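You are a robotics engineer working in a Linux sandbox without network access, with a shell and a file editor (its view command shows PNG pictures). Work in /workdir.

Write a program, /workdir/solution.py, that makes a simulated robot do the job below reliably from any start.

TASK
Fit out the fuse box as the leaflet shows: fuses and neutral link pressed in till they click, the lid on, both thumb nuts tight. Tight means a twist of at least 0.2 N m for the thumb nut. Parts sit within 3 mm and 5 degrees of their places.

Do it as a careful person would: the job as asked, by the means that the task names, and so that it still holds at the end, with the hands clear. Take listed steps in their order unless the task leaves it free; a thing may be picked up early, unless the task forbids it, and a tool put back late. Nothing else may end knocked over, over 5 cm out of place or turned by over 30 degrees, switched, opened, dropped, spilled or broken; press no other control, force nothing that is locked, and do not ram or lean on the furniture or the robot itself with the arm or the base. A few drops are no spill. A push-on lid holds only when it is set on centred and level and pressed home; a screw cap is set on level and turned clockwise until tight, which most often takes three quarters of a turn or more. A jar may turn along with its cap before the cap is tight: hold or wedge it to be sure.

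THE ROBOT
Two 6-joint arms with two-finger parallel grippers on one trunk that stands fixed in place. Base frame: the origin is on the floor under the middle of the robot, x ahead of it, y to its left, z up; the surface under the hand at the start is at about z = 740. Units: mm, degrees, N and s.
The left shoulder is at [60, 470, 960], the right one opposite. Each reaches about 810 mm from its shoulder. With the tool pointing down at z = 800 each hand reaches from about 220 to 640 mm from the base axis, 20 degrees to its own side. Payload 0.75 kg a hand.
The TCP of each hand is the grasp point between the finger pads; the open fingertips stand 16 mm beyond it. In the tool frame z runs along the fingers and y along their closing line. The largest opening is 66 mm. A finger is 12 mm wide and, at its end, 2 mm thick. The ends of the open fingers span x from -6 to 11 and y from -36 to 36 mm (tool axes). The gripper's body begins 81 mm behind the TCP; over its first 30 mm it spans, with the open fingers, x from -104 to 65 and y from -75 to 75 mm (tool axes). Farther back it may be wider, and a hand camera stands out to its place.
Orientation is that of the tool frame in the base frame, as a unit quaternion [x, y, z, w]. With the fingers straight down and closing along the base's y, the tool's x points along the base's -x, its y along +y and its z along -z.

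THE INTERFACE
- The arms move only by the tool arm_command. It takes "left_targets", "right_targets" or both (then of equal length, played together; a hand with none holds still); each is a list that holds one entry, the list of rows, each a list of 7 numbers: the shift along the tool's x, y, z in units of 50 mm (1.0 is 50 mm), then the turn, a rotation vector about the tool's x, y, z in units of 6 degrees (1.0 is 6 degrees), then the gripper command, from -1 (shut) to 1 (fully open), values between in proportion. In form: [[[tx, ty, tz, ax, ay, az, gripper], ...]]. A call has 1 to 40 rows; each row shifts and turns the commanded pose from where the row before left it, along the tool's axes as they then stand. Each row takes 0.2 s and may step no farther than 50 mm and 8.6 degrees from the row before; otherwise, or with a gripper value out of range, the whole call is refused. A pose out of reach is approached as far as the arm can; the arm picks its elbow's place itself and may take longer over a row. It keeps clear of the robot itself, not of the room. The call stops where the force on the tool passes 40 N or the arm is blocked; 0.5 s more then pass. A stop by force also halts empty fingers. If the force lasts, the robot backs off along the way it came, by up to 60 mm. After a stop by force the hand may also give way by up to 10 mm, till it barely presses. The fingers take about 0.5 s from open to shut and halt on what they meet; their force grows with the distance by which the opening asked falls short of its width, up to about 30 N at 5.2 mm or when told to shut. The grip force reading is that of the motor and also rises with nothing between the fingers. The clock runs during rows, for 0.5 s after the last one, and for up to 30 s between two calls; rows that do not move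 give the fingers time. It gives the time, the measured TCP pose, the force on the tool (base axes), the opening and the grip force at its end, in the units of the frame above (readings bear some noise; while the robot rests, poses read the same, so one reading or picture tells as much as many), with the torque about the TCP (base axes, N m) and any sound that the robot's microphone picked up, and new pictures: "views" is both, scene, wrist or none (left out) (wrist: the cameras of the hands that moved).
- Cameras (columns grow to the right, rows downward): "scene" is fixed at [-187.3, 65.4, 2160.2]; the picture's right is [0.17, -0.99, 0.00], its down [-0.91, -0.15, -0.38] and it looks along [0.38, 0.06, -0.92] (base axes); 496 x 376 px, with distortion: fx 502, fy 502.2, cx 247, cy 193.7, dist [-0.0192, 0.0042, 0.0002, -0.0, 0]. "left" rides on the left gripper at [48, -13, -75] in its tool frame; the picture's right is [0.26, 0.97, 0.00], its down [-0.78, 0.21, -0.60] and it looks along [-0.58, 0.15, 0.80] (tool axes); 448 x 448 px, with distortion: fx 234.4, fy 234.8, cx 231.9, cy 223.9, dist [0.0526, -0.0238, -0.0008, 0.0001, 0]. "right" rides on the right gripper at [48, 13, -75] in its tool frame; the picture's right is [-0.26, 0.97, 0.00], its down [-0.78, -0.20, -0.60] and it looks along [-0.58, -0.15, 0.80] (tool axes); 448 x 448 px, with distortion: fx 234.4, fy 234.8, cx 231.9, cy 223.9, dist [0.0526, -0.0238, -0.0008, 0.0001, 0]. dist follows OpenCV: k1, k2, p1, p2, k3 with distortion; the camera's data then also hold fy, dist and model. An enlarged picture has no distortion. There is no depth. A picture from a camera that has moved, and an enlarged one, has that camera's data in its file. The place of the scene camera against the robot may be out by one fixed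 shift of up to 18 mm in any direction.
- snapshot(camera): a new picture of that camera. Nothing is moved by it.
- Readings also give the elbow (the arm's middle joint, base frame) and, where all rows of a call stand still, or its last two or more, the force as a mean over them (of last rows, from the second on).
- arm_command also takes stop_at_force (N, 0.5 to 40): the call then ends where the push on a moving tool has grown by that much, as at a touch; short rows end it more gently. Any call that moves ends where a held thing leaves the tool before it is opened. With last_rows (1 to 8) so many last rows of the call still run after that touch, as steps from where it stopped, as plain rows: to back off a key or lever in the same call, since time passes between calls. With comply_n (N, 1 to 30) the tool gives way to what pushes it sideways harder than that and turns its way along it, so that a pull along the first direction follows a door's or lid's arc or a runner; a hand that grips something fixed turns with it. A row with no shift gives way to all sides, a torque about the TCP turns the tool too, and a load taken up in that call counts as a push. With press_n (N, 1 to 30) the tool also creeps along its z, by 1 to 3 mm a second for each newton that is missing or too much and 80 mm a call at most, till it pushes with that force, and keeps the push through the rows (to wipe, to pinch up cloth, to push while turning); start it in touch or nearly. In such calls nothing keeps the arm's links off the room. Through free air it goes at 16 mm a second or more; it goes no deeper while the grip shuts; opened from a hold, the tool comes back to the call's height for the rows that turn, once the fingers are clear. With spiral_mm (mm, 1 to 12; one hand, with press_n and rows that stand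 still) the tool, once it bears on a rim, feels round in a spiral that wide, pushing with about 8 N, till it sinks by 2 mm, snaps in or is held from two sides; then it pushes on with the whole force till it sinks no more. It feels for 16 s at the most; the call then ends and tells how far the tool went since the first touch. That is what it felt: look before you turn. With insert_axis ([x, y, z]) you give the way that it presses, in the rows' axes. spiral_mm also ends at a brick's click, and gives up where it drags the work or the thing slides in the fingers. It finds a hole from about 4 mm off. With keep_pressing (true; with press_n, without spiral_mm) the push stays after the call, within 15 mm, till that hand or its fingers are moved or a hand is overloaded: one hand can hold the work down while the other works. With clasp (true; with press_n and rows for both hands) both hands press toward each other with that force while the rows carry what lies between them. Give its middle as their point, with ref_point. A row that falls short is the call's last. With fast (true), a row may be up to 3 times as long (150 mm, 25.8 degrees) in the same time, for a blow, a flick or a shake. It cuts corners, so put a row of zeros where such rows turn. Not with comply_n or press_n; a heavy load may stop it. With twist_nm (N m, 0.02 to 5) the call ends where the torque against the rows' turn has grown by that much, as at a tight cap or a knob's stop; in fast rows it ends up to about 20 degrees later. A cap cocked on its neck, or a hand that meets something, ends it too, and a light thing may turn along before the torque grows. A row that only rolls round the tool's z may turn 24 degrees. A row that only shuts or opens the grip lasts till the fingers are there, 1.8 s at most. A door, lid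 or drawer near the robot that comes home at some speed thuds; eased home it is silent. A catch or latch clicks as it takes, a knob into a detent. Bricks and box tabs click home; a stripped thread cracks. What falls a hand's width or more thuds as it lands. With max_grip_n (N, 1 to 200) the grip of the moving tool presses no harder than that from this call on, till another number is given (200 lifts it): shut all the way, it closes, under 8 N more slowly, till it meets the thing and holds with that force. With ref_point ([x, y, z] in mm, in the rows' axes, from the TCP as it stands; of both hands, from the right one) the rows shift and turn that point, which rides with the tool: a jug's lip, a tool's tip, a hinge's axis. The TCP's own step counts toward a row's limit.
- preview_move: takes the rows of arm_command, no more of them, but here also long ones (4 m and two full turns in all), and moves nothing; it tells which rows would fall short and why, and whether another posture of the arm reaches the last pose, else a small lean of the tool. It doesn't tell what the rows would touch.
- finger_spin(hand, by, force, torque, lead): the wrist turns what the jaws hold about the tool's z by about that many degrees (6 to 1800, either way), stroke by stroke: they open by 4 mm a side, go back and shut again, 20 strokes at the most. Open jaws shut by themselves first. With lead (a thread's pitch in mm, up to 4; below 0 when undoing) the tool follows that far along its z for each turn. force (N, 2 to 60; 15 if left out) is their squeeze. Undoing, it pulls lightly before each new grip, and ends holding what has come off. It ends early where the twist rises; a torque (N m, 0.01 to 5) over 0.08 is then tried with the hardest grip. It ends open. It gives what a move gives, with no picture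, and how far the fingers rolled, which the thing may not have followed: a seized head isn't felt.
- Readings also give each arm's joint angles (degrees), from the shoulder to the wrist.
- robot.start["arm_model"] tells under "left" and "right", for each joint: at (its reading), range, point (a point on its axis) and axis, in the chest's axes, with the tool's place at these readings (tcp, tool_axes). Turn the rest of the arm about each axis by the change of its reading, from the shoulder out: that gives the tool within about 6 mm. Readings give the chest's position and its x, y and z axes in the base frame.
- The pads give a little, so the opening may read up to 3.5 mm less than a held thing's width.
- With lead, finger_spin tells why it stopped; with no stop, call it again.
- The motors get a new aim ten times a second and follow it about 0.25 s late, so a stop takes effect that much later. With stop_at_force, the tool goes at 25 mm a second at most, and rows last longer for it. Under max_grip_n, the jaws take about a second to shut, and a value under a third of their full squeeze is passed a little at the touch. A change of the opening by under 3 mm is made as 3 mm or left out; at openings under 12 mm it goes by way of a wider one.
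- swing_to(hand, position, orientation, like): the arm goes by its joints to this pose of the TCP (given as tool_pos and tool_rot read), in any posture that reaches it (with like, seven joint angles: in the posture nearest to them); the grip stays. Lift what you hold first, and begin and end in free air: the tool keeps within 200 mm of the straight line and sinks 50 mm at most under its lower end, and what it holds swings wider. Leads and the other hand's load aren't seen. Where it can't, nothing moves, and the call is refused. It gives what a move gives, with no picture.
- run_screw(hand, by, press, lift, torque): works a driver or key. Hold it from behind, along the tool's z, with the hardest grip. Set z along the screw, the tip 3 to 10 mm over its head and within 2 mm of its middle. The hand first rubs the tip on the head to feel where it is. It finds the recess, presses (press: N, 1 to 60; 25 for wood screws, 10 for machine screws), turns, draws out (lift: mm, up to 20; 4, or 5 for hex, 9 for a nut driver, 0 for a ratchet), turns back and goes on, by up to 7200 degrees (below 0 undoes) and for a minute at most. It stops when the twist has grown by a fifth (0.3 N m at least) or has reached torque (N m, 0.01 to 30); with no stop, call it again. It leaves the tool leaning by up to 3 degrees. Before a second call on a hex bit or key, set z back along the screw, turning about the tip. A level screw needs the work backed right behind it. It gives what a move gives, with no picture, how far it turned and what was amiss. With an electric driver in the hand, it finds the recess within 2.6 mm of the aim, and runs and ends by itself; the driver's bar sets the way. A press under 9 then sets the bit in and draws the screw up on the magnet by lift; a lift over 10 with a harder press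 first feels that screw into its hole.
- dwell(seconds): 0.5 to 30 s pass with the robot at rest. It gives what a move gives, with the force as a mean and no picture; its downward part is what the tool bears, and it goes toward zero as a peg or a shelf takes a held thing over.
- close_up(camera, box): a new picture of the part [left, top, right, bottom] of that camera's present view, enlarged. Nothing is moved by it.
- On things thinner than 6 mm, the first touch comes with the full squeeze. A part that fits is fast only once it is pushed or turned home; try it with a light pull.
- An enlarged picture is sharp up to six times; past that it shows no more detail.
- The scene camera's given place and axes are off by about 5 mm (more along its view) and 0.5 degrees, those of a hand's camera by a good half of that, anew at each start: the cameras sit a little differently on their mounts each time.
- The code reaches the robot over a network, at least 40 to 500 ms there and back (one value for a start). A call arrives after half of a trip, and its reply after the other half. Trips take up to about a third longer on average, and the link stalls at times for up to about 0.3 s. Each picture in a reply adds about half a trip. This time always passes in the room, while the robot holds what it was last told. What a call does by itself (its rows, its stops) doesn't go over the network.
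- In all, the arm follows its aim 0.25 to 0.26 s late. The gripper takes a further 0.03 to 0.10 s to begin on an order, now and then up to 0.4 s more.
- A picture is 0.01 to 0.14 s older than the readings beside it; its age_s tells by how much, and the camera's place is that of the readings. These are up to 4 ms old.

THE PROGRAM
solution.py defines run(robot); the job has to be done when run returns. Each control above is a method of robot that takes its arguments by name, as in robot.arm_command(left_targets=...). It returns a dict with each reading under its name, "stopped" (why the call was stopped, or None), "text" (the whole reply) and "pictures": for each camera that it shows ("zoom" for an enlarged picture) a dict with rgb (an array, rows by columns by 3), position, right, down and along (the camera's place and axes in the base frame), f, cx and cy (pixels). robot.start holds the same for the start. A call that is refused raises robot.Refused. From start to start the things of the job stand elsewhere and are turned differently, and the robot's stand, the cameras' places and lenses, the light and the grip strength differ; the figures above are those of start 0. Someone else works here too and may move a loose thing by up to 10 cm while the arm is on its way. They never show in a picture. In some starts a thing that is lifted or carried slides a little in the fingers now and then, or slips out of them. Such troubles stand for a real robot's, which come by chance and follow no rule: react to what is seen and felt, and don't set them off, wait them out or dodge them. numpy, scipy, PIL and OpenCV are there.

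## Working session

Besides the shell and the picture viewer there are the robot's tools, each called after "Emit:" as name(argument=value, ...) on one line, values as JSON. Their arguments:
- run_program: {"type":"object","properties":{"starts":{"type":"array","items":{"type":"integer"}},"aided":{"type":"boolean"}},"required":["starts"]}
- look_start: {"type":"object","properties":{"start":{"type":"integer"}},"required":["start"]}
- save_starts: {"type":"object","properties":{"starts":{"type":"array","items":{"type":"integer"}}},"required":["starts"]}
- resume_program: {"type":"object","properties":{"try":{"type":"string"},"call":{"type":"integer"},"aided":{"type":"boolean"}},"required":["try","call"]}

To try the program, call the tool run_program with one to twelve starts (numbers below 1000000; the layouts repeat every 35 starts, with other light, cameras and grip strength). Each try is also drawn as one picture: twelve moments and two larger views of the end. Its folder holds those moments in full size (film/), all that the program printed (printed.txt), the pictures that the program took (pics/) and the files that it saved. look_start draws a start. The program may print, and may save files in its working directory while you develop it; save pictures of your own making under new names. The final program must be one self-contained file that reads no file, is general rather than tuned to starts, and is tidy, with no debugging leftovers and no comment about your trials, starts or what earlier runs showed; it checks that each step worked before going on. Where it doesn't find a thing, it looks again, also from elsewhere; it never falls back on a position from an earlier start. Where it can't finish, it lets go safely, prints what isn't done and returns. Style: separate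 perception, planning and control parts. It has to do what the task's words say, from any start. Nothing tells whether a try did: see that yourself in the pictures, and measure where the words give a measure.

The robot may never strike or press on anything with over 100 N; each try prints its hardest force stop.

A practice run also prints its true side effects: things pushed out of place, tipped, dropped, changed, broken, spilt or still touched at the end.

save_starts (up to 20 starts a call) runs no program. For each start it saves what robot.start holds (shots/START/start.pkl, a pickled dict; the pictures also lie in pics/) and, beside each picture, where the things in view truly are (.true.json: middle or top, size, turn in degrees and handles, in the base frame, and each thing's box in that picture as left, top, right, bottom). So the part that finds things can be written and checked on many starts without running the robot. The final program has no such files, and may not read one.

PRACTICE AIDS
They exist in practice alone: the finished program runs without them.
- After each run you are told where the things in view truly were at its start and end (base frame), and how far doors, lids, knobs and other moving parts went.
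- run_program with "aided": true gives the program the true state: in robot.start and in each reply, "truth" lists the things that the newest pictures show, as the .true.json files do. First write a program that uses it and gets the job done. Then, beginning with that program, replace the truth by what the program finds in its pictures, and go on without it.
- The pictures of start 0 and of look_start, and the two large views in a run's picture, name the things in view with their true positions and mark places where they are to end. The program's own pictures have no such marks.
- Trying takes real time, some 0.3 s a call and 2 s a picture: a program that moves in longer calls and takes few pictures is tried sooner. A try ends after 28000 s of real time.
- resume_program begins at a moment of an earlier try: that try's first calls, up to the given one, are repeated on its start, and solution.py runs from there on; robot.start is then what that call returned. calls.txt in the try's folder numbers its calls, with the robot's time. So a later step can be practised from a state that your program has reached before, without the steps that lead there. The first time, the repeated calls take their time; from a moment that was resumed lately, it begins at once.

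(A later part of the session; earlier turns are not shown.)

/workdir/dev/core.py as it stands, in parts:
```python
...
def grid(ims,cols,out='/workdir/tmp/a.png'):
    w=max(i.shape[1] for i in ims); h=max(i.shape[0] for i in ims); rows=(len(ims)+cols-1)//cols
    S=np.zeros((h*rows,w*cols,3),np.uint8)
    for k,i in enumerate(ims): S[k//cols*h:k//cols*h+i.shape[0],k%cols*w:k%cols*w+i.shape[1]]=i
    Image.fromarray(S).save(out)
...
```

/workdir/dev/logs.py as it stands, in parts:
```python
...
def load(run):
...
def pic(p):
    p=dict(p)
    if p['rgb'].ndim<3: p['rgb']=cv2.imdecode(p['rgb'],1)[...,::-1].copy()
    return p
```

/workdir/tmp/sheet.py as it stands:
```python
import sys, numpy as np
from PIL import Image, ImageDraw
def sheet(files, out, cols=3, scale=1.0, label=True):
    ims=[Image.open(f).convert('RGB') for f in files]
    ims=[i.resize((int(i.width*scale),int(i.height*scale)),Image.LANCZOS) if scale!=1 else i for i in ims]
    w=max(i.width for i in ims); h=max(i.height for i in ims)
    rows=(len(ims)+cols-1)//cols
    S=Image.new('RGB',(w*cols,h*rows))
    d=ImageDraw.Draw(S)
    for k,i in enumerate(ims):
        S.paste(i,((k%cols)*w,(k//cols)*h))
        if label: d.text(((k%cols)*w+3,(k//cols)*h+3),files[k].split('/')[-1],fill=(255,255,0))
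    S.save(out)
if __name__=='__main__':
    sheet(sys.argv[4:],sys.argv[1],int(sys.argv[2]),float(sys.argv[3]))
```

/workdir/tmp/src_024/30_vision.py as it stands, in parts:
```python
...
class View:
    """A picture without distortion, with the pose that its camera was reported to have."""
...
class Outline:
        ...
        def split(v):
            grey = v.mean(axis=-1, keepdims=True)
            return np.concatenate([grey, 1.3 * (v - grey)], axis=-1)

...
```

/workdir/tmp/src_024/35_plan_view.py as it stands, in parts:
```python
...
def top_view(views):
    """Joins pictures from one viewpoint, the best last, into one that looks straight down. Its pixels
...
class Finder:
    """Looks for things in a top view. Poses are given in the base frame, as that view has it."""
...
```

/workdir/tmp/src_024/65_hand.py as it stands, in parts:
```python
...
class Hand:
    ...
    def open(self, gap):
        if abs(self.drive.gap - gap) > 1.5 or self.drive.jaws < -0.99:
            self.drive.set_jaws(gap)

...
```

```bash
cd /workdir; cat src/35_plan_view.py; cat src/30_vision.py
```

```text
# =====================================================================================
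# Perception, second layer: finding things on the table by their colours and outlines.
# =====================================================================================

AREA_LOW, AREA_HIGH = np.array([170.0, -520.0]), np.array([820.0, 800.0])
FAIR_MATCH, GOOD_MATCH = 0.3, 0.5


def top_view(views):
    """Joins pictures from one viewpoint, the best last, into one that looks straight down. Its pixels
    are millimetres on the table: columns run along -y and rows along -x."""
    eye = views[0].pose[:3, 3]
    rows, columns = (AREA_HIGH - AREA_LOW).astype(int)
    top = View(dict(rgb=np.zeros((rows, columns, 3), np.uint8), f=eye[2] - TABLE_Z, position=eye, right=-EY, down=-EX,
                    along=-EZ, cx=AREA_HIGH[1] - eye[1] + 0.5, cy=AREA_HIGH[0] - eye[0] + 0.5))
    rays = top.rays(np.dstack(np.meshgrid(np.arange(columns), np.arange(rows)))) @ top.pose[:3, :3].T
    picture = np.zeros((rows, columns, 3), np.float32)
    top.covered = np.zeros((rows, columns), bool)
    for view in views:
        local = rays @ view.pose[:3, :3]
        pixels = view.project(1000 * local)
        inside = view.shows(pixels, 1) & (local[..., 2] > 0)
        inside &= cv2.remap(view.hidden.astype(np.uint8), pixels.astype(np.float32), None, cv2.INTER_NEAREST) == 0
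        warped = cv2.remap(view.rgb, pixels.astype(np.float32), None, cv2.INTER_CUBIC).astype(np.float32)
        shared = inside & top.covered
        if shared.sum() > 1000:
            warped *= picture[shared].mean(axis=0) / warped[shared].mean(axis=0)
        picture[inside] = warped[inside]
        top.covered |= inside
    top.rgb = np.clip(picture, 0, 255).astype(np.uint8)
    return top


def colour_names(rgb):
    """The name of the colour of each pixel of a picture in which the table has its usual colour."""
    rgb = np.asarray(rgb, np.float32)
    hue, saturation, value = np.moveaxis(cv2.cvtColor(rgb.reshape(-1, 1, 3), cv2.COLOR_RGB2HSV).reshape(rgb.shape), -1, 0)
    cold = (hue > 175) & (hue < 260)
    strong = saturation > 0.27
    return np.select([value < np.interp(saturation, (0.15, 0.3, 0.5, 0.55), (82, 58, 50, 0)), cold & (saturation > 0.58), cold & (saturation > 0.19),
                      strong & ((hue < 11) | (hue > 330)), strong & (hue < 39), strong & (hue < 75), strong & (hue <= 175)],
                     ["black", "blue", "table", "red", "brown", "yellow", "green"], "pale")


def silhouette(view, bodies, margin=0):
    """Mask of the pixels that (shape, pose) pairs cover."""
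    mask = np.zeros(view.size[::-1], np.uint8)
    for shape, T in bodies:
        for solid in shape.solids:
            corners = apply(T, solid.points)
            if corners[:, 2].max() > 1:
                pixels = np.clip(view.project(corners), -2e4, 2e4).round().astype(np.int32)
                cv2.fillConvexPoly(mask, cv2.convexHull(pixels), 1)
    return cv2.dilate(mask, disc(margin)) > 0


def disc(radius):
    return cv2.getStructuringElement(cv2.MORPH_ELLIPSE, (2 * int(radius) + 1,) * 2)


class Finder:
    """Looks for things in a top view. Poses are given in the base frame, as that view has it."""

    def __init__(self, top):
        self.top, self.into = top, inv(top.pose)
        seen = top.rgb[top.covered].astype(float)
        blueness = seen[:, 2] / (seen[:, 0] + DARK_FLOOR)
        table = np.median(seen[(blueness >= np.median(blueness)) & (seen.sum(axis=1) > 120)], axis=0)
        self.names = np.where(top.covered, colour_names(top.blurred(1.0) * (TABLE_COLOUR / table)), "")
        bare = cv2.morphologyEx((self.names == "table").astype(np.uint8), cv2.MORPH_OPEN, disc(8))
        self.table = np.zeros_like(bare)
        if bare.any():
            cv2.fillConvexPoly(self.table, cv2.convexHull(cv2.findNonZero(bare)), 1)

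    def patches(self, kind, known, count):
        """Middles of the strongest patches of a kind's colour that the known bodies don't account for."""
        mask = (self.names == kind.colour) & (self.table > 0) & ~silhouette(self.top, known, 2)
        small = cv2.resize(mask.astype(np.float32), None, fx=0.25, fy=0.25, interpolation=cv2.INTER_AREA)
        sigma = kind.mark_radius / 4
        near, around = (cv2.GaussianBlur(small, (0, 0), k * sigma, borderType=cv2.BORDER_CONSTANT) for k in (1, 2.5))
        strength = near - around
        peaks = np.argwhere((strength == cv2.dilate(strength, disc(sigma + 1))) & (strength > 0.1 * strength.max())
                            & (strength > 0.003))
        return 4.0 * peaks[np.argsort(-strength[tuple(peaks.T)])[:count], ::-1] + 1.5

    def fill(self, kind, T, known):
        """How far the pixels that the thing should cover have the colours that it should show."""
        rows, columns = np.nonzero(silhouette(self.top, [(kind.shape, T)])[::2, ::2] & self.top.covered[::2, ::2])
        colours, owner = cast(self.top, [(kind.shape, T), *known], 2.0 * np.c_[columns, rows])[2:4]
        if np.sum(owner == 0) < 20:
            return 0.0
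        due, seen = colour_names(colours[owner == 0]), self.names[2 * rows, 2 * columns][owner == 0]
        return (np.mean(seen == due) + np.sum((seen == due) & (due == kind.colour)) / max(1, np.sum(due == kind.colour))) / 2

    def identify(self, kind, pixel, known, fallen):
        """The score, from 0 to 1, and the pose of the best match for a thing whose mark is near a pixel."""
        ray = self.top.pose[:3, :3] @ self.top.rays(pixel)
        eye = self.top.pose[:3, 3]
        grain = 2.0 if kind.slack < 20 else 4.0
        steps = np.arange(-kind.slack, kind.slack + 1, grain)
        moves = np.array(list(itertools.product(steps, steps)))
        trials = []
        for index, (rest, headings) in enumerate(kind.lies(fallen)):
            for yaw in headings:
                T = shift(z=TABLE_Z) @ turn(z=yaw) @ rest
                mark = apply(T, kind.mark)
                T = self.into @ pose(eye + ray * (mark[2] - eye[2]) / ray[2] - mark) @ T
                outline = Outline(self.top, kind.shape, T, limit=140)
                if len(outline) >= 8:
                    votes = outline.vote(T, moves[:, None], grain)
                    trials.append((votes.max(), index, shift(*moves[votes.argmax()]) @ T))
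        best, tried = (0.0, None), []
        for _, index, T in sorted(trials, key=lambda trial: -trial[0]):
            if len(tried) >= 4 and tried.count(index) >= 2 * fallen:
                continue
            tried.append(index)
            fit = search(self.top, kind.shape, T, spread(grain, grain, 1, 0.3, 0.3, 4), known, keep=1)
            best = max(best, (fit.support * self.fill(kind, fit.pose, known), fit.pose), key=lambda pair: pair[0])
        return best

    def find(self, kinds, bodies, fallen=False, least=FAIR_MATCH):
        """Looks for one thing for each entry of kinds, all of one colour, among known (shape, pose) bodies.
        Gives a pose or None for each."""
        known = [(shape, self.into @ T) for shape, T in bodies]
        matches, taken = [], np.zeros(self.names.shape, bool)
        for pixel in self.patches(kinds[0], known, len(kinds) + 4):
            if taken[int(pixel[1]), int(pixel[0])]:
                continue
            match = {kind: self.identify(kind, pixel, known, fallen) for kind in dict.fromkeys(kinds)}
            best = max(match, key=lambda kind: match[kind][0])
            if match[best][0] > FAIR_MATCH:
                matches.append(match)
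                taken |= silhouette(self.top, [(best.shape, match[best][1])], 3)
            if sum(max(score for score, _ in m.values()) > GOOD_MATCH for m in matches) >= len(kinds):
                break
        poses = [None] * len(kinds)
        scores = np.reshape([[match[kind][0] for kind in kinds] for match in matches], (-1, len(kinds)))
        for row, column in zip(*linear_sum_assignment(scores, maximize=True)):
            if scores[row, column] > least:
                poses[column] = self.top.pose @ matches[row][kinds[column]][1]
        return poses


# =====================================================================================
# Perception, first layer: fitting the edges of a known shape to a picture.
# Poses in this layer are given in the camera's frame (x right, y down, z along).
# =====================================================================================

TABLE_COLOUR = np.array([100.0, 122.0, 148.0])
DARK_FLOOR = 14.0
VEIL = 2.3  # how much a clear lid weakens the contrasts behind it
SHARED_ERROR = 0.35  # the part of an edge point's variance that all points of its edge have in common


class View:
    """A picture without distortion, with the pose that its camera was reported to have."""

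    def __init__(self, picture):
        rgb = np.ascontiguousarray(picture["rgb"])
        self.f = float(picture["f"])
        self.middle = np.array([picture["cx"], picture["cy"]]) - 0.5
        if picture.get("dist") is not None:
            lens = np.array([[self.f, 0, self.middle[0]], [0, picture["fy"], self.middle[1]], [0, 0, 1]])
            ideal = lens.copy()
            ideal[1, 1] = self.f
            maps = cv2.initUndistortRectifyMap(lens, np.array(picture["dist"], float), None, ideal,
                                               rgb.shape[1::-1], cv2.CV_32FC1)
            rgb = cv2.remap(rgb, *maps, cv2.INTER_CUBIC, borderMode=cv2.BORDER_REPLICATE)
        self.rgb = rgb
        self.size = np.array(rgb.shape[1::-1])
        axes = np.c_[picture["right"], picture["down"], picture["along"]]
        self.pose = pose(picture["position"], Rotation.from_matrix(axes).as_matrix())
        self.hidden = np.zeros(rgb.shape[:2], bool)
        self._blurred = {}

    def project(self, points):
        return points[..., :2] / np.maximum(points[..., 2:], 1.0) * self.f + self.middle

    def rays(self, pixels):
        pixels = np.asarray(pixels, float)
        return np.concatenate([(pixels - self.middle) / self.f, np.ones(pixels.shape[:-1] + (1,))], axis=-1)

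    def shows(self, pixels, margin=3):
        return np.all((pixels >= margin) & (pixels < self.size - margin), axis=-1)

    def blurred(self, sigma):
        if sigma not in self._blurred:
            self._blurred[sigma] = cv2.GaussianBlur(self.rgb.astype(np.float32), (0, 0), sigma)
        return self._blurred[sigma]

    def colours(self, pixels, sigma=0.7):
        """Colours at a two-dimensional array of pixels."""
        return cv2.remap(self.blurred(sigma), pixels.astype(np.float32), None, cv2.INTER_LINEAR,
                         borderMode=cv2.BORDER_REPLICATE)


def cast(view, bodies, pixels):
    """What the rays through pixels meet first among (shape, pose) pairs: depth, normal, colour, body, and
    whether it is veiled. They pass through the clear solids of all but the first."""
    rays = view.rays(pixels)
    depth, veil = np.full((2, len(rays)), np.inf)
    normal = np.zeros((len(rays), 3))
    colour = np.tile(TABLE_COLOUR, (len(rays), 1))
    owner = np.full(len(rays), -1)
    for index, (shape, T) in enumerate(bodies):
        origin, local = inv(T)[:3, 3], rays @ T[:3, :3]
        aim = shape.centre - origin
        near = np.flatnonzero(np.linalg.norm(np.cross(unit(local), aim), axis=1) < shape.radius)
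        for solid in shape.solids if len(near) else ():
            corners = apply(T, solid.points)
            if corners[:, 2].max() < 1:
                continue
            chosen = near
            if corners[:, 2].min() > 1:
                outline = view.project(corners)
                chosen = near[np.all((pixels[near] >= outline.min(axis=0))
                                     & (pixels[near] <= outline.max(axis=0)), axis=1)]
                if not len(chosen):
                    continue
            slope = local[chosen] @ solid.planes[:, :3].T
            slope[np.abs(slope) < 1e-12] = 1e-12
            reach = -(solid.planes[:, :3] @ origin + solid.planes[:, 3]) / slope
            entries = np.where(slope < 0, reach, -np.inf)
            enter, leave = entries.max(axis=1), np.where(slope > 0, reach, np.inf).min(axis=1)
            hit = (enter < leave) & (enter > 0) & (enter < depth[chosen])
            rows = chosen[hit]
            if solid.clear and index > 0:
                veil[rows] = enter[hit]
                continue
            depth[rows], colour[rows], owner[rows] = enter[hit], solid.colour, index
            normal[rows] = solid.planes[entries[hit].argmax(axis=1), :3] @ T[:3, :3].T
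    return depth, normal, colour, owner, veil < depth


class Outline:
    """The edge points of a shape that a camera should see, with the contrast expected across each."""

    def __init__(self, view, shape, T, others=(), limit=900, known_ground=True):
        points = apply(T, shape.sample)
        first = np.sum(shape.first @ T[:3, :3].T * points, axis=1) < 0
        second = np.sum(shape.second @ T[:3, :3].T * points, axis=1) < 0
        sharp = np.sum(shape.first * shape.second, axis=1) < 0.85
        keep = ((first != second) | (first & sharp)) & (points[:, 2] > 15) & view.shows(view.project(points))
        index = np.flatnonzero(keep)
        if len(index) > 2 * limit:
            index = index[np.linspace(0, len(index) - 1, 2 * limit).astype(int)]
        self.view, self.point, self.tangent = view, shape.sample[index], shape.tangent[index]
        points, pixels, across = self.place(T)
        depth, normal, colour, owner, veiled = (
            a.reshape(3, len(index), *a.shape[1:]) for a in
            cast(view, [(shape, T), *others], np.vstack([pixels, pixels - 1.2 * across, pixels + 1.2 * across])))
        self.contrast = np.log(colour[2] + DARK_FLOOR) - np.log(colour[1] + DARK_FLOOR)
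        crease = np.linalg.norm(normal[2] - normal[1], axis=1) > 0.5
        change = np.abs(self.contrast).max(axis=1) > 0.02
        in_front = (owner[1:] > 0) & (depth[1:] < points[:, 2] - 0.5)
        seen = (depth[0] > points[:, 2] - 0.4) & (crease | change) & ~in_front.any(axis=0)
        open_ground = (owner[1:] < 0).any(axis=0)
        if not known_ground:
            self.contrast[open_ground] = 0
        self.weight = shape.weight[index] * np.where(change | open_ground, 1.0, 0.35)
        chosen = np.flatnonzero(seen)
        if len(chosen) > limit:
            chosen = chosen[np.linspace(0, len(chosen) - 1, limit).astype(int)]
        self.index = index[chosen]
        self.point, self.tangent = self.point[chosen], self.tangent[chosen]
        self.contrast, self.weight = self.contrast[chosen], self.weight[chosen]
        self.gain = np.where(veiled[0, chosen], VEIL, 1.0)

    def __len__(self):
        return len(self.point)

    def place(self, T):
        """The points in the camera's frame, their pixels and the picture's direction across the edge."""
        points = apply(T, self.point)
        pixels = self.view.project(points)
        along = unit(self.view.project(points + 0.1 * self.tangent @ T[:3, :3].T) - pixels)
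        return points, pixels, along[:, ::-1] * (1, -1)

    def jacobian(self, T):
        """How far each point moves across its edge, in pixels, for a nudge of the shape."""
        points, _, across = self.place(T)
        slope = np.c_[across, -np.sum(across * points[:, :2], axis=1) / points[:, 2]] * self.view.f / points[:, 2:]
        return np.c_[slope, np.cross(points - T[:3, 3], slope) * RAD]

    def likeness(self, steps):
        """From 0 to 1: how well colour steps (points by candidates by 3) agree with the expected ones."""
        def split(v):
            grey = v.mean(axis=-1, keepdims=True)
            return np.concatenate([grey, 1.3 * (v - grey)], axis=-1)

        steps, wanted = split(steps * self.gain[:, None, None]), split(self.contrast)[:, None]
        size, wanted_size = np.linalg.norm(steps, axis=-1), np.linalg.norm(wanted, axis=-1)
        agreement = np.sum(steps * wanted, axis=-1) / np.maximum(size * wanted_size, 1e-6)
        trust = np.clip((wanted_size - 0.25) / 0.45, 0, 1)
        needed = 0.1 + 0.15 * wanted_size
        return size ** 2 / (size ** 2 + needed ** 2) * (1 - trust + trust * np.clip(agreement + 0.15, 0, 1))

    def measure(self, T, reach):
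        """For each point the offset to the best edge within reach pixels, and that edge's quality."""
        _, pixels, across = self.place(T)
        span = int(np.ceil(reach)) + 3
        offsets = np.arange(-span, span + 1)
        line = pixels[:, None] + offsets[None, :, None] * across[:, None]
        along = (across[:, ::-1] * (1, -1))[:, None]
        profile = sum(self.view.colours(line + k * along) for k in (-2, -1, 0, 1, 2)) / 5
        logs = np.log(profile + DARK_FLOOR)
        likeness = self.likeness(logs[:, 4:] - logs[:, :-4])
        slope = np.linalg.norm(profile[:, 2:] - profile[:, :-2], axis=2)
        before, here, after = slope[:, :-2], slope[:, 1:-1], slope[:, 2:]
        peak = (here >= before) & (here > after)
        where = offsets[2:-2] + 0.5 * (before - after) / np.minimum(before - 2 * here + after, -1e-6)
        where = np.where(peak, where, offsets[2:-2])
        quality = likeness * peak * self.view.shows(line[:, 2:-2], 1)
        best = np.argmax(quality * np.exp(-0.5 * (where / (0.7 * reach)) ** 2), axis=1)
        rows = np.arange(len(best))
        return where[rows, best], quality[rows, best]

    def support(self, T, tolerance=1.5):
        """The share of the outline that the picture confirms."""
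        if len(self) < 8:
            return 0.0
        offset, quality = self.measure(T, 2 * tolerance)
        return float(np.average(quality * np.exp(-0.5 * (offset / tolerance) ** 2), weights=self.weight))

    def vote(self, T, moves, sigma):
        """Coarse support for each of many sets of pixel moves (sets by points by 2)."""
        _, pixels, across = self.place(T)
        pixels = (pixels + moves).transpose(1, 0, 2)
        step = (1.3 * sigma * across)[:, None]
        steps = (np.log(self.view.colours(pixels + step, sigma) + DARK_FLOOR)
                 - np.log(self.view.colours(pixels - step, sigma) + DARK_FLOOR))
        return self.weight @ (self.likeness(steps) * self.view.shows(pixels, 0)) / self.weight.sum()


class Fit:
    """A fitted pose with the number of edge points in sight and the share of them that is confirmed.
    The picture's own say about a nudge from that pose is given as information and pull. Its merit is
    its support, less something for having strayed from the guess."""

    def __init__(self, T, count, support=0.0, information=np.zeros((6, 6)), pull=np.zeros(6), strayed=0.0):
        self.pose, self.count, self.support, self.information, self.pull = T, count, support, information, pull
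        self.merit = support - min(0.008 * strayed, 0.12)


def refine(view, shape, T, guess, covariance, others=(), reaches=(7, 5, 4, 3, 2.5, 2), known_ground=True):
    """Pulls the shape's edges onto the picture's, from pose T, held to a guess of the given covariance."""
    prior = np.linalg.inv(covariance)
    for count, reach in enumerate(reaches):
        if count % 2 == 0:
            outline = Outline(view, shape, T, others, known_ground=known_ground)
            if len(outline) < 8:
                return Fit(T, len(outline))
        offset, quality = outline.measure(T, reach)
        J, strayed = outline.jacobian(T), between(guess, T)
        edge = shape.edge[outline.index]
        share = outline.weight / (1 + SHARED_ERROR * np.bincount(edge, quality)[edge])
        base = quality * share * min(2.0, 150 / share.sum())
        step = np.zeros(6)
        for scale in (reach, 0.5 * reach, 0.3 * reach, 0.3 * reach):
            weight = base / (1 + ((offset - J @ step) / scale) ** 2) ** 2 / max(1.0, 0.4 * reach) ** 2
            information = J.T * weight @ J
            step = np.linalg.solve(information + prior, J.T @ (weight * offset) - prior @ strayed)
        T = nudge(T, step)
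    return Fit(T, len(outline), outline.support(T), information, J.T @ (weight * (offset - J @ step)),
               (strayed + step) @ prior @ (strayed + step))


def search(view, shape, guess, covariance, others=(), known_ground=True, keep=3):
    """Finds a shape near a guess: tries many poses that the covariance allows, then refines the best few."""
    rng = np.random.default_rng(0)
    outline = Outline(view, shape, guess, others, 160, known_ground)
    if len(outline) < 8:
        return Fit(guess, len(outline))
    root = np.linalg.cholesky(covariance)
    pixels = outline.place(guess)[1]

    def score(draws, sigma):
        nudges = draws @ root.T
        turns = Rotation.from_rotvec(nudges[:, 3:], degrees=True).as_matrix()
        points = (outline.point @ guess[:3, :3].T) @ turns.transpose(0, 2, 1) + (guess[:3, 3] + nudges[:, :3])[:, None]
        return outline.vote(guess, view.project(points) - pixels, sigma) - 0.002 * np.sum(draws ** 2, axis=1)

    moves = outline.jacobian(guess) @ root
    gains, modes = np.linalg.eigh(moves.T @ moves / len(moves))
    gains = np.sqrt(np.maximum(gains, 1e-9))
    starts = [guess]
    if gains.max() > 1.5:
        sigma = float(np.clip(np.round(gains.max() / 5), 2, 5))
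        draws = np.vstack([np.zeros(6), rng.normal(size=(2500, 6)) * np.where(gains > sigma, 1.3, 0.3) @ modes.T])
        for grain in (sigma, max(2.0, sigma - 2)):
            leaders = draws[np.argsort(-score(draws, grain))[:40]]
            jitter = rng.normal(size=(40, 25, 6)) * np.minimum(0.6, 0.8 * grain / gains) @ modes.T
            draws = np.vstack([leaders, (leaders[:, None] + jitter).reshape(-1, 6)])
        draws, starts = draws[np.argsort(-score(draws, 2.0))], []
        while len(draws) and len(starts) < keep:
            starts.append(nudge(guess, root @ draws[0]))
            draws = draws[np.linalg.norm((draws - draws[0]) @ modes * gains, axis=1) > 4]
    fits = [refine(view, shape, T, guess, covariance, others, known_ground=known_ground) for T in starts]
    most = max(1, *(fit.count for fit in fits))
    return max(fits, key=lambda fit: fit.merit - fit.support * max(0.0, 0.8 - fit.count / most))
```

```bash
cd /workdir; cat dev/core.py dev/logs.py dev/show.py dev/rec.py; grep "SPOT\|TROUBLE" runs/025_start38/dev.txt | sed 's/  */ /g; s/\[ /[/g' | cut -c1-150; ls runs/025_start38/pics | head -40
```

```text
import glob, sys, os
sys.path.insert(0,'/workdir/dev')
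for _f in sorted(glob.glob('/workdir/src/*.py')):
    exec(compile(open(_f).read(), _f, 'exec'))
from logs import load, pic
import json, pickle
from PIL import Image
np.set_printoptions(precision=2, suppress=True, linewidth=170)
def ldpic(f):
    f=f[:-4] if f.endswith('.png') else f
    if not f.startswith('/'): 
        r,n=f.split('/'); f=sorted(glob.glob(f'/workdir/runs/{r}*/pics/{n}*.png'))[0][:-4]
    z=json.load(open(f+'.json')); z['rgb']=np.array(Image.open(f+'.png').convert('RGB')); return z
def overlay(view, items, scale=1.5, gain=1.0, text=None, others=None):
    im=cv2.resize(np.clip(view.rgb*float(gain),0,255).astype(np.uint8),None,fx=scale,fy=scale,interpolation=cv2.INTER_CUBIC)
    for k,(shape,T) in enumerate(items):
        o=Outline(view,shape,T,items[:k]+items[k+1:]+list(others or []),3000)
        if not len(o): continue
        _,px,ac=o.place(T); off,q=o.measure(T,3)
        for p,a,e,qq in zip(px,ac,off,q):
            p=(p+0.5)*scale-0.5
            cv2.circle(im,(int(p[0]*16),int(p[1]*16)),12,(0,255,0) if abs(e)<1.5 and qq>0.3 else (255,0,255),-1,cv2.LINE_AA,4)
    if text: cv2.putText(im,text,(4,16),0,0.5,(255,255,0),1,cv2.LINE_AA)
    return im
def grid(ims,cols,out='/workdir/tmp/a.png'):
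    w=max(i.shape[1] for i in ims); h=max(i.shape[0] for i in ims); rows=(len(ims)+cols-1)//cols
    S=np.zeros((h*rows,w*cols,3),np.uint8)
    for k,i in enumerate(ims): S[k//cols*h:k//cols*h+i.shape[0],k%cols*w:k%cols*w+i.shape[1]]=i
    Image.fromarray(S).save(out)
def bundle(make, p, free, obs, poses, priors=None, reaches=(6,4,3,2,2), psig=3.0, known_ground=True, verbose=True):
    """obs: list of dict(view, g=pose index, arg=make argument, others, pre=fixed transform before pose, post=after). priors: {g:(T,cov)}"""
    from scipy.spatial import cKDTree
    p=dict(p); poses=list(poses); n=len(free); p0=dict(p); priors=priors or {}
    for reach in reaches:
        cache={}
        blocks=[]
        for ob in obs:
            arg=ob.get('arg'); mk=(lambda q:make(q)) if arg is None else (lambda q:make(q,arg))
            if arg not in cache:
                sh=mk(p); Ds=[]
                for k in free:
                    a=mk({**p,k:p[k]+0.02})
                    d,ix=cKDTree(np.c_[a.sample,a.first+a.second]).query(np.c_[sh.sample,sh.first+sh.second])
                    D=a.sample[ix]-sh.sample; D-=np.sum(D*sh.tangent,1)[:,None]*sh.tangent; D[np.linalg.norm(D,axis=1)>0.3]=0; Ds.append(D)
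                cache[arg]=sh,Ds
            sh,Ds=cache[arg]; v=ob['view']; pre=ob.get('pre',np.eye(4)); T=pre@poses[ob['g']]
            o=Outline(v,sh,T,ob.get('others',()),4000,known_ground)
            if len(o)<8: continue
            off,q=o.measure(T,reach*ob.get('rs',1)); J=o.jacobian(T)@reframe(pre[:3,:3]); _,px,ac=o.place(T)
            Jp=np.array([np.sum((v.project(apply(T,o.point+D[o.index]))-px)*ac,1)/0.02 for D in Ds]).reshape(n,len(o)).T
            blocks.append((ob['g'],off,q*o.weight*ob.get('w',1),J,Jp,ob.get('rs',1)))
        m=n+6*len(poses); x=np.zeros(m)
        for sc in (reach,0.5*reach,0.35*reach,0.35*reach):
            H=np.diag(np.r_[np.full(n,1/psig**2),np.tile(np.repeat(1/np.square([30,10.]),3),len(poses))]); g=np.zeros(m)
            g[:n]=np.array([p0[k]-p[k] for k in free])/psig**2
            for i,(T0,cov) in priors.items():
                ix=n+6*i+np.arange(6); I=np.linalg.inv(cov); H[np.ix_(ix,ix)]+=I; g[ix]-=I@between(T0,poses[i])
            for i,off,w,J,Jp,rs in blocks:
                ix=np.r_[np.arange(n),n+6*i+np.arange(6)]; A=np.c_[Jp,J]
                w=w/(1+((off-A@x[ix])/sc/rs)**2)**2
                H[np.ix_(ix,ix)]+=A.T*w@A; g[ix]+=A.T@(w*off)
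            x=np.linalg.solve(H,g)
        for j,k in enumerate(free): p[k]+=x[j]
        poses=[nudge(T,x[n+6*i:n+6*i+6]) for i,T in enumerate(poses)]
    sd=np.sqrt(np.diag(np.linalg.inv(H)))[:n]
    if verbose: print(', '.join(f'{k}={p[k]:.2f}'+(f'(±{s:.1f})' if s>0.15 else '') for k,s in zip(free,sd)))
    return p,poses
def tool(r,side): return pose(r[side+'_tool_pos'],Rotation.from_quat(r[side+'_tool_rot']).as_matrix())
import pickle, cv2, glob, numpy as np
def load(run):
    if not run.startswith('/'):
        run = (glob.glob(f'/workdir/runs/{run}') or sorted(glob.glob(f'/workdir/runs/{run}*')))[-1]
    out=[]
    with open(run+'/log.pkl','rb') as f:
        while True:
            try: out.append(pickle.load(f))
            except EOFError: break
    return out
def pic(p):
    p=dict(p)
    if p['rgb'].ndim<3: p['rgb']=cv2.imdecode(p['rgb'],1)[...,::-1].copy()
    return p
"""show.py RUN CALL[,CALL..] [scale] [x0 y0 x1 y1] : hand-camera pictures with the fitted models; prints truth"""
from core import *
run=sys.argv[1]; calls=[int(c) for c in sys.argv[2].split(',')]; sc=float(sys.argv[3]) if len(sys.argv)>3 else 1.5
crop=[int(v) for v in sys.argv[4:8]] if len(sys.argv)>7 else None
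L=load(run); kinds={k.name:k for k in globals().values() if isinstance(k,Kind)}
ims=[]
for c in calls:
    rep=[r for n,name,kw,r in L if n==c and r.get('pictures')][0]
    v=View(pic(list(rep['pictures'].values())[0]))
    notes=[kw for n,name,kw,r in L if n==c and name=='note:match']
    items={}
    for kw in notes:
        nm=kw['name'].split('#')[0]
        if nm!='fingers': items[kw['name']]=(kinds[nm].shape,kw['fit'])
    oth=[]
    if notes:
        kw=notes[-1]; oth=[(finger_shape(g),inv(kw['camera'])@T) for T,g in kw['tools'].values()]
    for raw in ((True,False) if os.environ.get('RAW') else (False,)):
        im=overlay(v,[] if raw else list(items.values()),sc,float(os.environ.get('GAIN',1.2)),str(c),oth)
        if crop: im=im[int(crop[1]*sc):int(crop[3]*sc),int(crop[0]*sc):int(crop[2]*sc)]
        ims.append(im)
grid(ims,int(os.environ.get('COLS',2)))

# ---------------------------------------------------------------- development recorder
import pickle as _pickle
class _Rec:
    def __init__(self, robot):
        self._r = robot
        self.start = robot.start
        self.Refused = robot.Refused
        self._f = open('log.pkl', 'wb')
        self.n = 0
        self._dump('start', {}, robot.start)
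    def _dump(self, name, kw, rep):
        out = dict(rep); self.clock = rep.get('clock', getattr(self, '__dict__').get('clock', 0))
        if rep.get('pictures'):
            import cv2
            out['pictures'] = {k: {a: (cv2.imencode('.jpg', b[..., ::-1], [1, 97, cv2.IMWRITE_JPEG_SAMPLING_FACTOR, cv2.IMWRITE_JPEG_SAMPLING_FACTOR_444])[1] if a == 'rgb' else b) for a, b in v.items()} for k, v in rep['pictures'].items()}
        _pickle.dump((self.n, name, kw, out), self._f); self._f.flush()
    def note(self, tag, **kw):
        _pickle.dump((self.n, 'note:' + tag, kw, {}), self._f); self._f.flush()
    def __getattr__(self, name):
        fn = getattr(self._r, name)
        def call(**kw):
            self.n += 1
            rep = fn(**kw)
            self._dump(name, kw, rep)
            return rep
        return call
 38 299s SPOT fuse#10 [320.2 71.9 754.5] up [0. 1. 0.] yaw -176
 38 299s SPOT fuse#11 [330.7 -66.3 754.5] up [-0. 1. 0.] yaw 160
 44 337s SPOT neutral link#6 [525.5 -114. 750.8] up [-0. 1. -0.] yaw -49
 46 346s SPOT thumb nut#8 [461.3 -219.2 750.1] up [0. 0. 1.] yaw 0
 82 474s TROUBLE the narrow grommet isn't where it was
 92 498s SPOT narrow grommet#13 [647.3 587.8 752.8] up [-0. 0. 1.] yaw 67
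 116 601s TROUBLE the narrow grommet isn't where it was
 133 650s SPOT lid#5 [545.2 620.4 778. ] up [0. -0. 1.] yaw -170
 136 664s TROUBLE the narrow grommet isn't where it was
 146 693s SPOT narrow grommet#13 [685.4 638.1 752.8] up [-0. 0. 1.] yaw 159
 150 716s TROUBLE the narrow grommet isn't where it was
 163 751s TROUBLE the narrow grommet isn't where it was
 176 787s TROUBLE the narrow grommet isn't where it was
 186 812s SPOT narrow grommet#13 [186.7 574.7 752.8] up [0. 0. 1.] yaw 128
000_left.json
000_left.png
000_right.json
000_right.png
000_scene.json
000_scene.png
007_scene.json
007_scene.png
008_zoom.json
008_zoom.png
009_zoom.json
009_zoom.png
010_zoom.json
010_zoom.png
011_zoom.json
011_zoom.png
012_zoom.json
012_zoom.png
013_zoom.json
013_zoom.png
014_zoom.json
014_zoom.png
019_right.json
019_right.png
023_right.json
023_right.png
029_left.json
029_left.png
033_left.json
033_left.png
037_left.json
037_left.png
041_left.json
041_left.png
044_left.json
044_left.png
047_left.json
047_left.png
051_left.json
051_left.png
```

```bash
cd /workdir/dev; cat > tops.py <<'EOF'
"""helpers: top views of a run's surveys"""
from core import *
def surveys(run):
    """list of (call number, top view) for each survey in a run"""
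    L=[(n,name,kw,r) for n,name,kw,r in load(run) if r.get('pictures') and name in('snapshot','close_up')]
    out=[]
    for n,name,kw,r in L:
        if name=='snapshot' and kw['camera']=='scene': out.append([n,[View(pic(r['pictures']['scene']))]])
        elif name=='close_up': out[-1][1].append(View(pic(r['pictures']['zoom'])))
    return out
PAL=dict(black=(0,0,0),blue=(0,0,255),table=(120,150,180),red=(255,0,0),brown=(160,100,30),yellow=(255,255,0),green=(0,200,0),pale=(255,255,255))
def names_image(f):
    im=np.full(f.names.shape+(3,),60,np.uint8)
    for k,c in PAL.items(): im[f.names==k]=c
    return im
if __name__=='__main__':
    S=surveys(sys.argv[1]); k=int(sys.argv[2]); top=top_view(S[k][1]); f=Finder(top)
    grid([np.clip(top.rgb*float(os.environ.get('GAIN',1)),0,255).astype(np.uint8),names_image(f)],1)
EOF
python3 tops.py 025_start38 1
```

```text
(no output)
```

View /workdir/tmp/a.png

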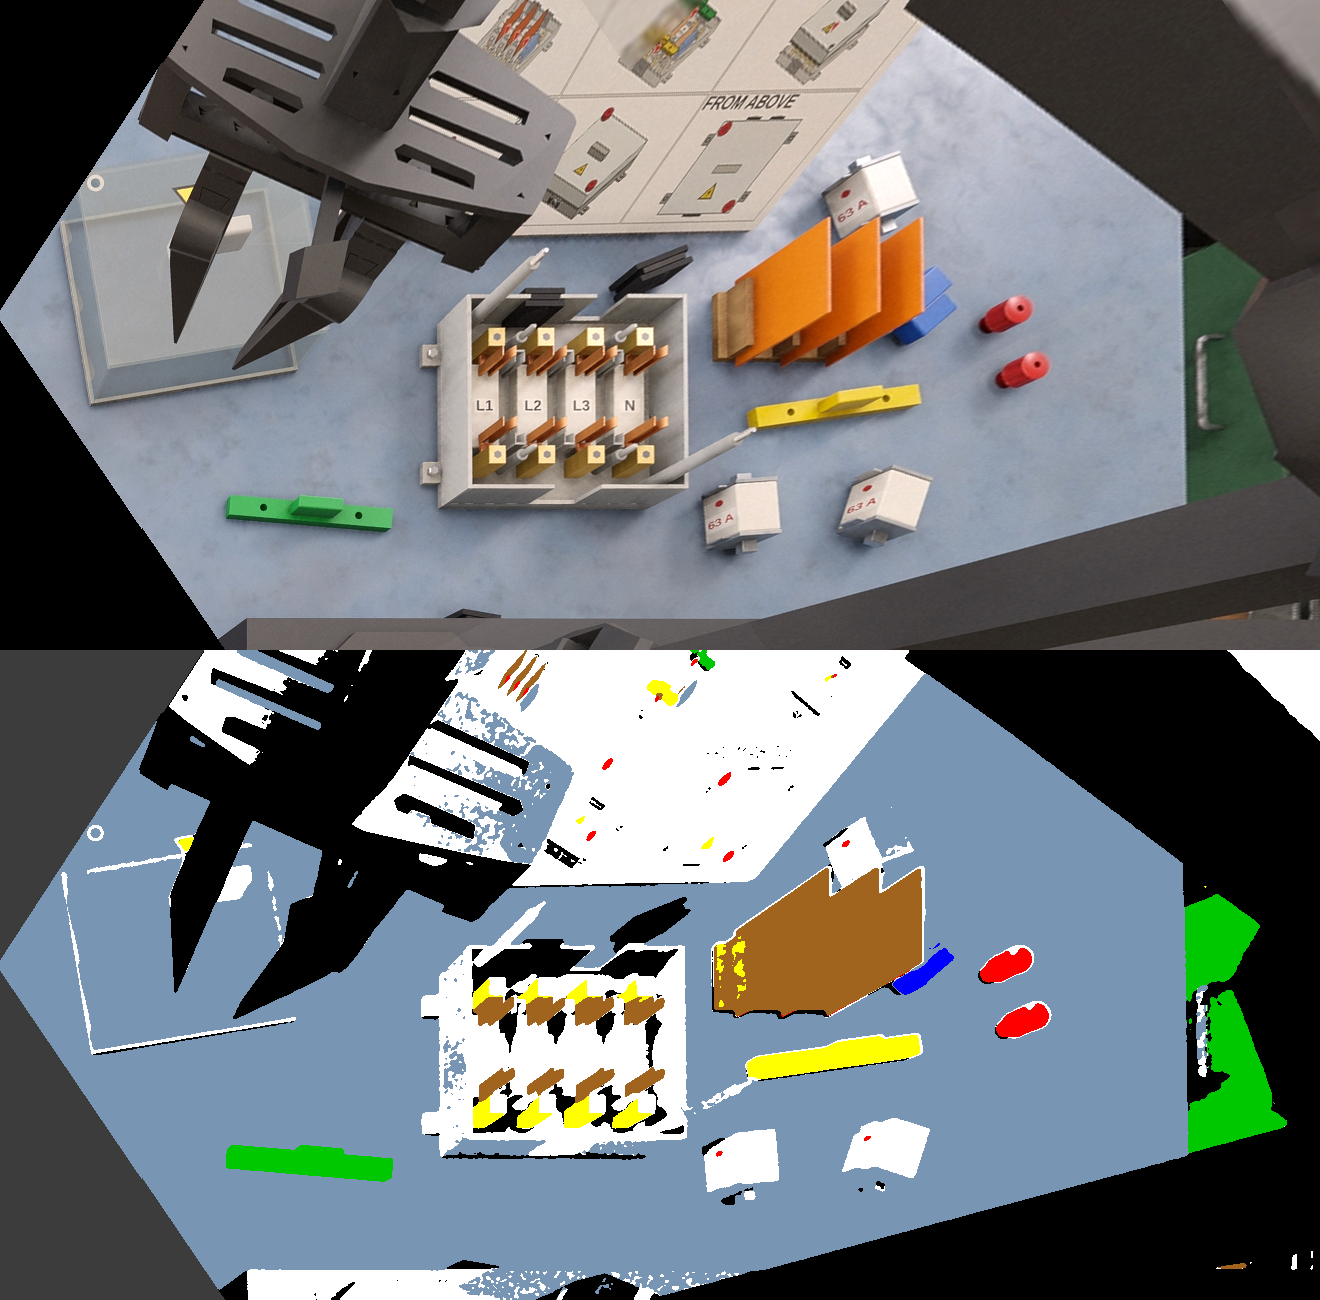

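```bash
cd /workdir; python3 - <<'EOF'
import json,glob,numpy as np
np.set_printoptions(precision=2,suppress=True)
seen={}
for f in sorted(glob.glob('runs/*/pics/000_scene.json'))+sorted(glob.glob('shots/*/pics/*scene.json')):
    s=int(f.split('start')[1].split('/')[0]) if 'runs' in f else int(f.split('/')[1])
    z=json.load(open(f))
    if 'position' in z: seen[s]=z
for s in sorted(seen):
    z=seen[s]; print(s,np.round(z['position']).astype(int),np.array(z['along']),'f',round(z['f']),'cx',round(z['cx']),round(z['cy']))
EOF
```

```text
0 [-187   65 2160] [ 0.38  0.06 -0.92] f 502 cx 247 194
1 [-101  206 2174] [ 0.32 -0.1  -0.94] f 502 cx 247 194
2 [  66  357 1914] [ 0.28 -0.18 -0.94] f 418 cx 247 194
3 [ -34  -40 2158] [ 0.3   0.17 -0.94] f 502 cx 247 194
4 [-142  119 2173] [ 0.36  0.02 -0.93] f 502 cx 247 194
5 [ -34  244 2237] [ 0.3  -0.17 -0.94] f 502 cx 247 194
6 [-169  298 2183] [ 0.36 -0.03 -0.93] f 502 cx 247 194
7 [ -19   16 2204] [ 0.3   0.1  -0.95] f 502 cx 247 194
8 [ 190  216 1894] [ 0.2  -0.08 -0.98] f 445 cx 247 194
9 [ 142  228 1906] [ 0.21 -0.03 -0.98] f 482 cx 247 194
10 [ 157    4 1887] [ 0.15  0.06 -0.99] f 356 cx 247 194
11 [ -57  144 2255] [ 0.3  -0.03 -0.95] f 502 cx 247 194
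12 [  20  117 1835] [ 0.29 -0.05 -0.95] f 448 cx 247 194
13 [  59  -76 2146] [ 0.27  0.15 -0.95] f 502 cx 247 194
14 [ 156  448 1868] [ 0.2  -0.18 -0.96] f 425 cx 247 194
15 [ 148 -195 1795] [ 0.23  0.22 -0.95] f 357 cx 247 194
16 [ -14  -84 2192] [ 0.27  0.09 -0.96] f 502 cx 247 194
17 [ 169 -107 1879] [ 0.22  0.15 -0.96] f 443 cx 247 194
18 [ -93  381 2152] [ 0.27 -0.08 -0.96] f 502 cx 247 194
19 [  58  254 1849] [ 0.32  0.03 -0.95] f 446 cx 247 194
38 [ -77  948 1435] [ 0.45 -0.67 -0.59] f 477 cx 247 194
39 [ 136 -161 1844] [ 0.2   0.17 -0.96] f 363 cx 247 194
40 [ -70  232 2223] [ 0.34 -0.16 -0.93] f 493 cx 247 194
41 [  58  386 1878] [ 0.29 -0.16 -0.94] f 474 cx 247 194
42 [  94 1019 1900] [ 0.22 -0.6  -0.77] f 459 cx 247 194
43 [ 167  283 1883] [ 0.13 -0.16 -0.98] f 395 cx 247 194
44 [-225 -822 2191] [ 0.37  0.51 -0.78] f 502 cx 247 194
46 [ 130   89 1944] [ 0.19  0.01 -0.98] f 457 cx 247 194
47 [ -78  165 2168] [ 0.3  -0.07 -0.95] f 502 cx 247 194
48 [ 113  221 1813] [ 0.28 -0.1  -0.96] f 464 cx 247 194
50 [  96  109 1834] [ 0.27 -0.03 -0.96] f 418 cx 247 194
52 [ 121   87 1898] [ 0.2   0.01 -0.98] f 437 cx 247 194
53 [  29 -673 1770] [ 0.18  0.67 -0.72] f 502 cx 247 194
```

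Emit:
save_starts(starts=[70,71,72,73,74,75,76,77,78,79,80,81,82,83,84,85,86,87,88,89])

```text
shots/70: start.pkl, pics/000_scene.true.json, pics/000_right.true.json, pics/000_left.true.json
shots/71: start.pkl, pics/000_scene.true.json, pics/000_right.true.json, pics/000_left.true.json
shots/72: start.pkl, pics/000_scene.true.json, pics/000_right.true.json, pics/000_left.true.json
shots/73: start.pkl, pics/000_scene.true.json, pics/000_right.true.json, pics/000_left.true.json
shots/74: start.pkl, pics/000_scene.true.json, pics/000_right.true.json, pics/000_left.true.json
shots/75: start.pkl, pics/000_scene.true.json, pics/000_right.true.json, pics/000_left.true.json
shots/76: start.pkl, pics/000_scene.true.json, pics/000_right.true.json, pics/000_left.true.json
shots/77: start.pkl, pics/000_scene.true.json, pics/000_right.true.json, pics/000_left.true.json
shots/78: start.pkl, pics/000_scene.true.json, pics/000_right.true.json, pics/000_left.true.json
shots/79: start.pkl, pics/000_scene.true.json, pics/000_right.true.json, pics/000_left.true.json
shots/80: start.pkl, pics/000_scene.true.json, pics/000_right.true.json, pics/000_left.true.json
shots/81: start.pkl, pics/000_scene.true.json, pics/000_right.true.json, pics/000_left.true.json
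shots/82: start.pkl, pics/000_scene.true.json, pics/000_right.true.json, pics/000_left.true.json
shots/83: start.pkl, pics/000_scene.true.json, pics/000_right.true.json, pics/000_left.true.json
shots/84: start.pkl, pics/000_scene.true.json, pics/000_right.true.json, pics/000_left.true.json
shots/85: start.pkl, pics/000_scene.true.json, pics/000_right.true.json, pics/000_left.true.json
shots/86: start.pkl, pics/000_scene.true.json, pics/000_right.true.json, pics/000_left.true.json
shots/87: start.pkl, pics/000_scene.true.json, pics/000_right.true.json, pics/000_left.true.json
shots/88: start.pkl, pics/000_scene.true.json, pics/000_right.true.json, pics/000_left.true.json
shots/89: start.pkl, pics/000_scene.true.json, pics/000_right.true.json, pics/000_left.true.json
```

Emit:
save_starts(starts=[105,106,107,108,109,110,111,112,113,114,115,116,117,118,119,120,121,122,123,124])

```text
shots/105: start.pkl, pics/000_scene.true.json, pics/000_right.true.json, pics/000_left.true.json
shots/106: start.pkl, pics/000_scene.true.json, pics/000_right.true.json, pics/000_left.true.json
shots/107: start.pkl, pics/000_scene.true.json, pics/000_right.true.json, pics/000_left.true.json
shots/108: start.pkl, pics/000_scene.true.json, pics/000_right.true.json, pics/000_left.true.json
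shots/109: start.pkl, pics/000_scene.true.json, pics/000_right.true.json, pics/000_left.true.json
shots/110: start.pkl, pics/000_scene.true.json, pics/000_right.true.json, pics/000_left.true.json
shots/111: start.pkl, pics/000_scene.true.json, pics/000_right.true.json, pics/000_left.true.json
shots/112: start.pkl, pics/000_scene.true.json, pics/000_right.true.json, pics/000_left.true.json
shots/113: start.pkl, pics/000_scene.true.json, pics/000_right.true.json, pics/000_left.true.json
shots/114: start.pkl, pics/000_scene.true.json, pics/000_right.true.json, pics/000_left.true.json
shots/115: start.pkl, pics/000_scene.true.json, pics/000_right.true.json, pics/000_left.true.json
shots/116: start.pkl, pics/000_scene.true.json, pics/000_right.true.json, pics/000_left.true.json
shots/117: start.pkl, pics/000_scene.true.json, pics/000_right.true.json, pics/000_left.true.json
shots/118: start.pkl, pics/000_scene.true.json, pics/000_right.true.json, pics/000_left.true.json
shots/119: start.pkl, pics/000_scene.true.json, pics/000_right.true.json, pics/000_left.true.json
shots/120: start.pkl, pics/000_scene.true.json, pics/000_right.true.json, pics/000_left.true.json
shots/121: start.pkl, pics/000_scene.true.json, pics/000_right.true.json, pics/000_left.true.json
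shots/122: start.pkl, pics/000_scene.true.json, pics/000_right.true.json, pics/000_left.true.json
shots/123: start.pkl, pics/000_scene.true.json, pics/000_right.true.json, pics/000_left.true.json
shots/124: start.pkl, pics/000_scene.true.json, pics/000_right.true.json, pics/000_left.true.json
```

Emit:
save_starts(starts=[140,141,142,143,144,145,146,147,148,149,150,151,152,153,154,155,156,157,158,159])

```text
shots/140: start.pkl, pics/000_scene.true.json, pics/000_right.true.json, pics/000_left.true.json
shots/141: start.pkl, pics/000_scene.true.json, pics/000_right.true.json, pics/000_left.true.json
shots/142: start.pkl, pics/000_scene.true.json, pics/000_right.true.json, pics/000_left.true.json
shots/143: start.pkl, pics/000_scene.true.json, pics/000_right.true.json, pics/000_left.true.json
shots/144: start.pkl, pics/000_scene.true.json, pics/000_right.true.json, pics/000_left.true.json
shots/145: start.pkl, pics/000_scene.true.json, pics/000_right.true.json, pics/000_left.true.json
shots/146: start.pkl, pics/000_scene.true.json, pics/000_right.true.json, pics/000_left.true.json
shots/147: start.pkl, pics/000_scene.true.json, pics/000_right.true.json, pics/000_left.true.json
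shots/148: start.pkl, pics/000_scene.true.json, pics/000_right.true.json, pics/000_left.true.json
shots/149: start.pkl, pics/000_scene.true.json, pics/000_right.true.json, pics/000_left.true.json
shots/150: start.pkl, pics/000_scene.true.json, pics/000_right.true.json, pics/000_left.true.json
shots/151: start.pkl, pics/000_scene.true.json, pics/000_right.true.json, pics/000_left.true.json
shots/152: start.pkl, pics/000_scene.true.json, pics/000_right.true.json, pics/000_left.true.json
shots/153: start.pkl, pics/000_scene.true.json, pics/000_right.true.json, pics/000_left.true.json
shots/154: start.pkl, pics/000_scene.true.json, pics/000_right.true.json, pics/000_left.true.json
shots/155: start.pkl, pics/000_scene.true.json, pics/000_right.true.json, pics/000_left.true.json
shots/156: start.pkl, pics/000_scene.true.json, pics/000_right.true.json, pics/000_left.true.json
shots/157: start.pkl, pics/000_scene.true.json, pics/000_right.true.json, pics/000_left.true.json
shots/158: start.pkl, pics/000_scene.true.json, pics/000_right.true.json, pics/000_left.true.json
shots/159: start.pkl, pics/000_scene.true.json, pics/000_right.true.json, pics/000_left.true.json
```

```bash
cd /workdir; cat > dev/cams.py <<'EOF'
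import json,glob,sys,numpy as np
np.set_printoptions(precision=2,suppress=True)
seen={}
for f in sorted(glob.glob('/workdir/runs/*/pics/000_scene.json'))+sorted(glob.glob('/workdir/shots/*/pics/*scene.json')):
    s=int(f.split('start')[1].split('/')[0]) if 'runs' in f else int(f.split('/')[3])
    z=json.load(open(f))
    if 'position' in z: seen[s]=z
if __name__=='__main__':
    plain=[]
    for s in sorted(seen):
        z=seen[s]
        if z['along'][2]>-0.88: print(s,np.round(z['position']).astype(int),np.array(z['along']),'f',round(z['f']))
        else: plain.append(s)
    print('overhead:',plain)
EOF
python3 dev/cams.py
```

```text
38 [ -77  948 1435] [ 0.45 -0.67 -0.59] f 477
42 [  94 1019 1900] [ 0.22 -0.6  -0.77] f 459
44 [-225 -822 2191] [ 0.37  0.51 -0.78] f 502
53 [  29 -673 1770] [ 0.18  0.67 -0.72] f 502
79 [ -22 -496 1996] [ 0.35  0.44 -0.83] f 502
105 [ -85  876 1538] [ 0.42 -0.61 -0.68] f 447
108 [ -71  921 1476] [ 0.43 -0.63 -0.65] f 480
120 [ 186 -586 1533] [ 0.17  0.66 -0.73] f 384
147 [ 303  931 1515] [ 0.14 -0.71 -0.69] f 350
overhead: [0, 1, 2, 3, 4, 5, 6, 7, 8, 9, 10, 11, 12, 13, 14, 15, 16, 17, 18, 19, 39, 40, 41, 43, 46, 47, 48, 50, 52, 70, 71, 72, 73, 74, 75, 76, 77, 78, 80, 81, 82, 83, 84, 85, 86, 87, 88, 89, 106, 107, 109, 110, 111, 112, 113, 114, 115, 116, 117, 118, 119, 121, 122, 123, 124, 140, 141, 142, 143, 144, 145, 146, 148, 149, 150, 151, 152, 153, 154, 155, 156, 157, 158, 159]
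```

```bash
cd /workdir; python3 tmp/sheet.py tmp/a.png 3 1.0 runs/025_start{38,42,44,53}/pics/007_scene.png shots/{79,105,108,120,147}/pics/000_scene.png
```

```text
(no output)
```

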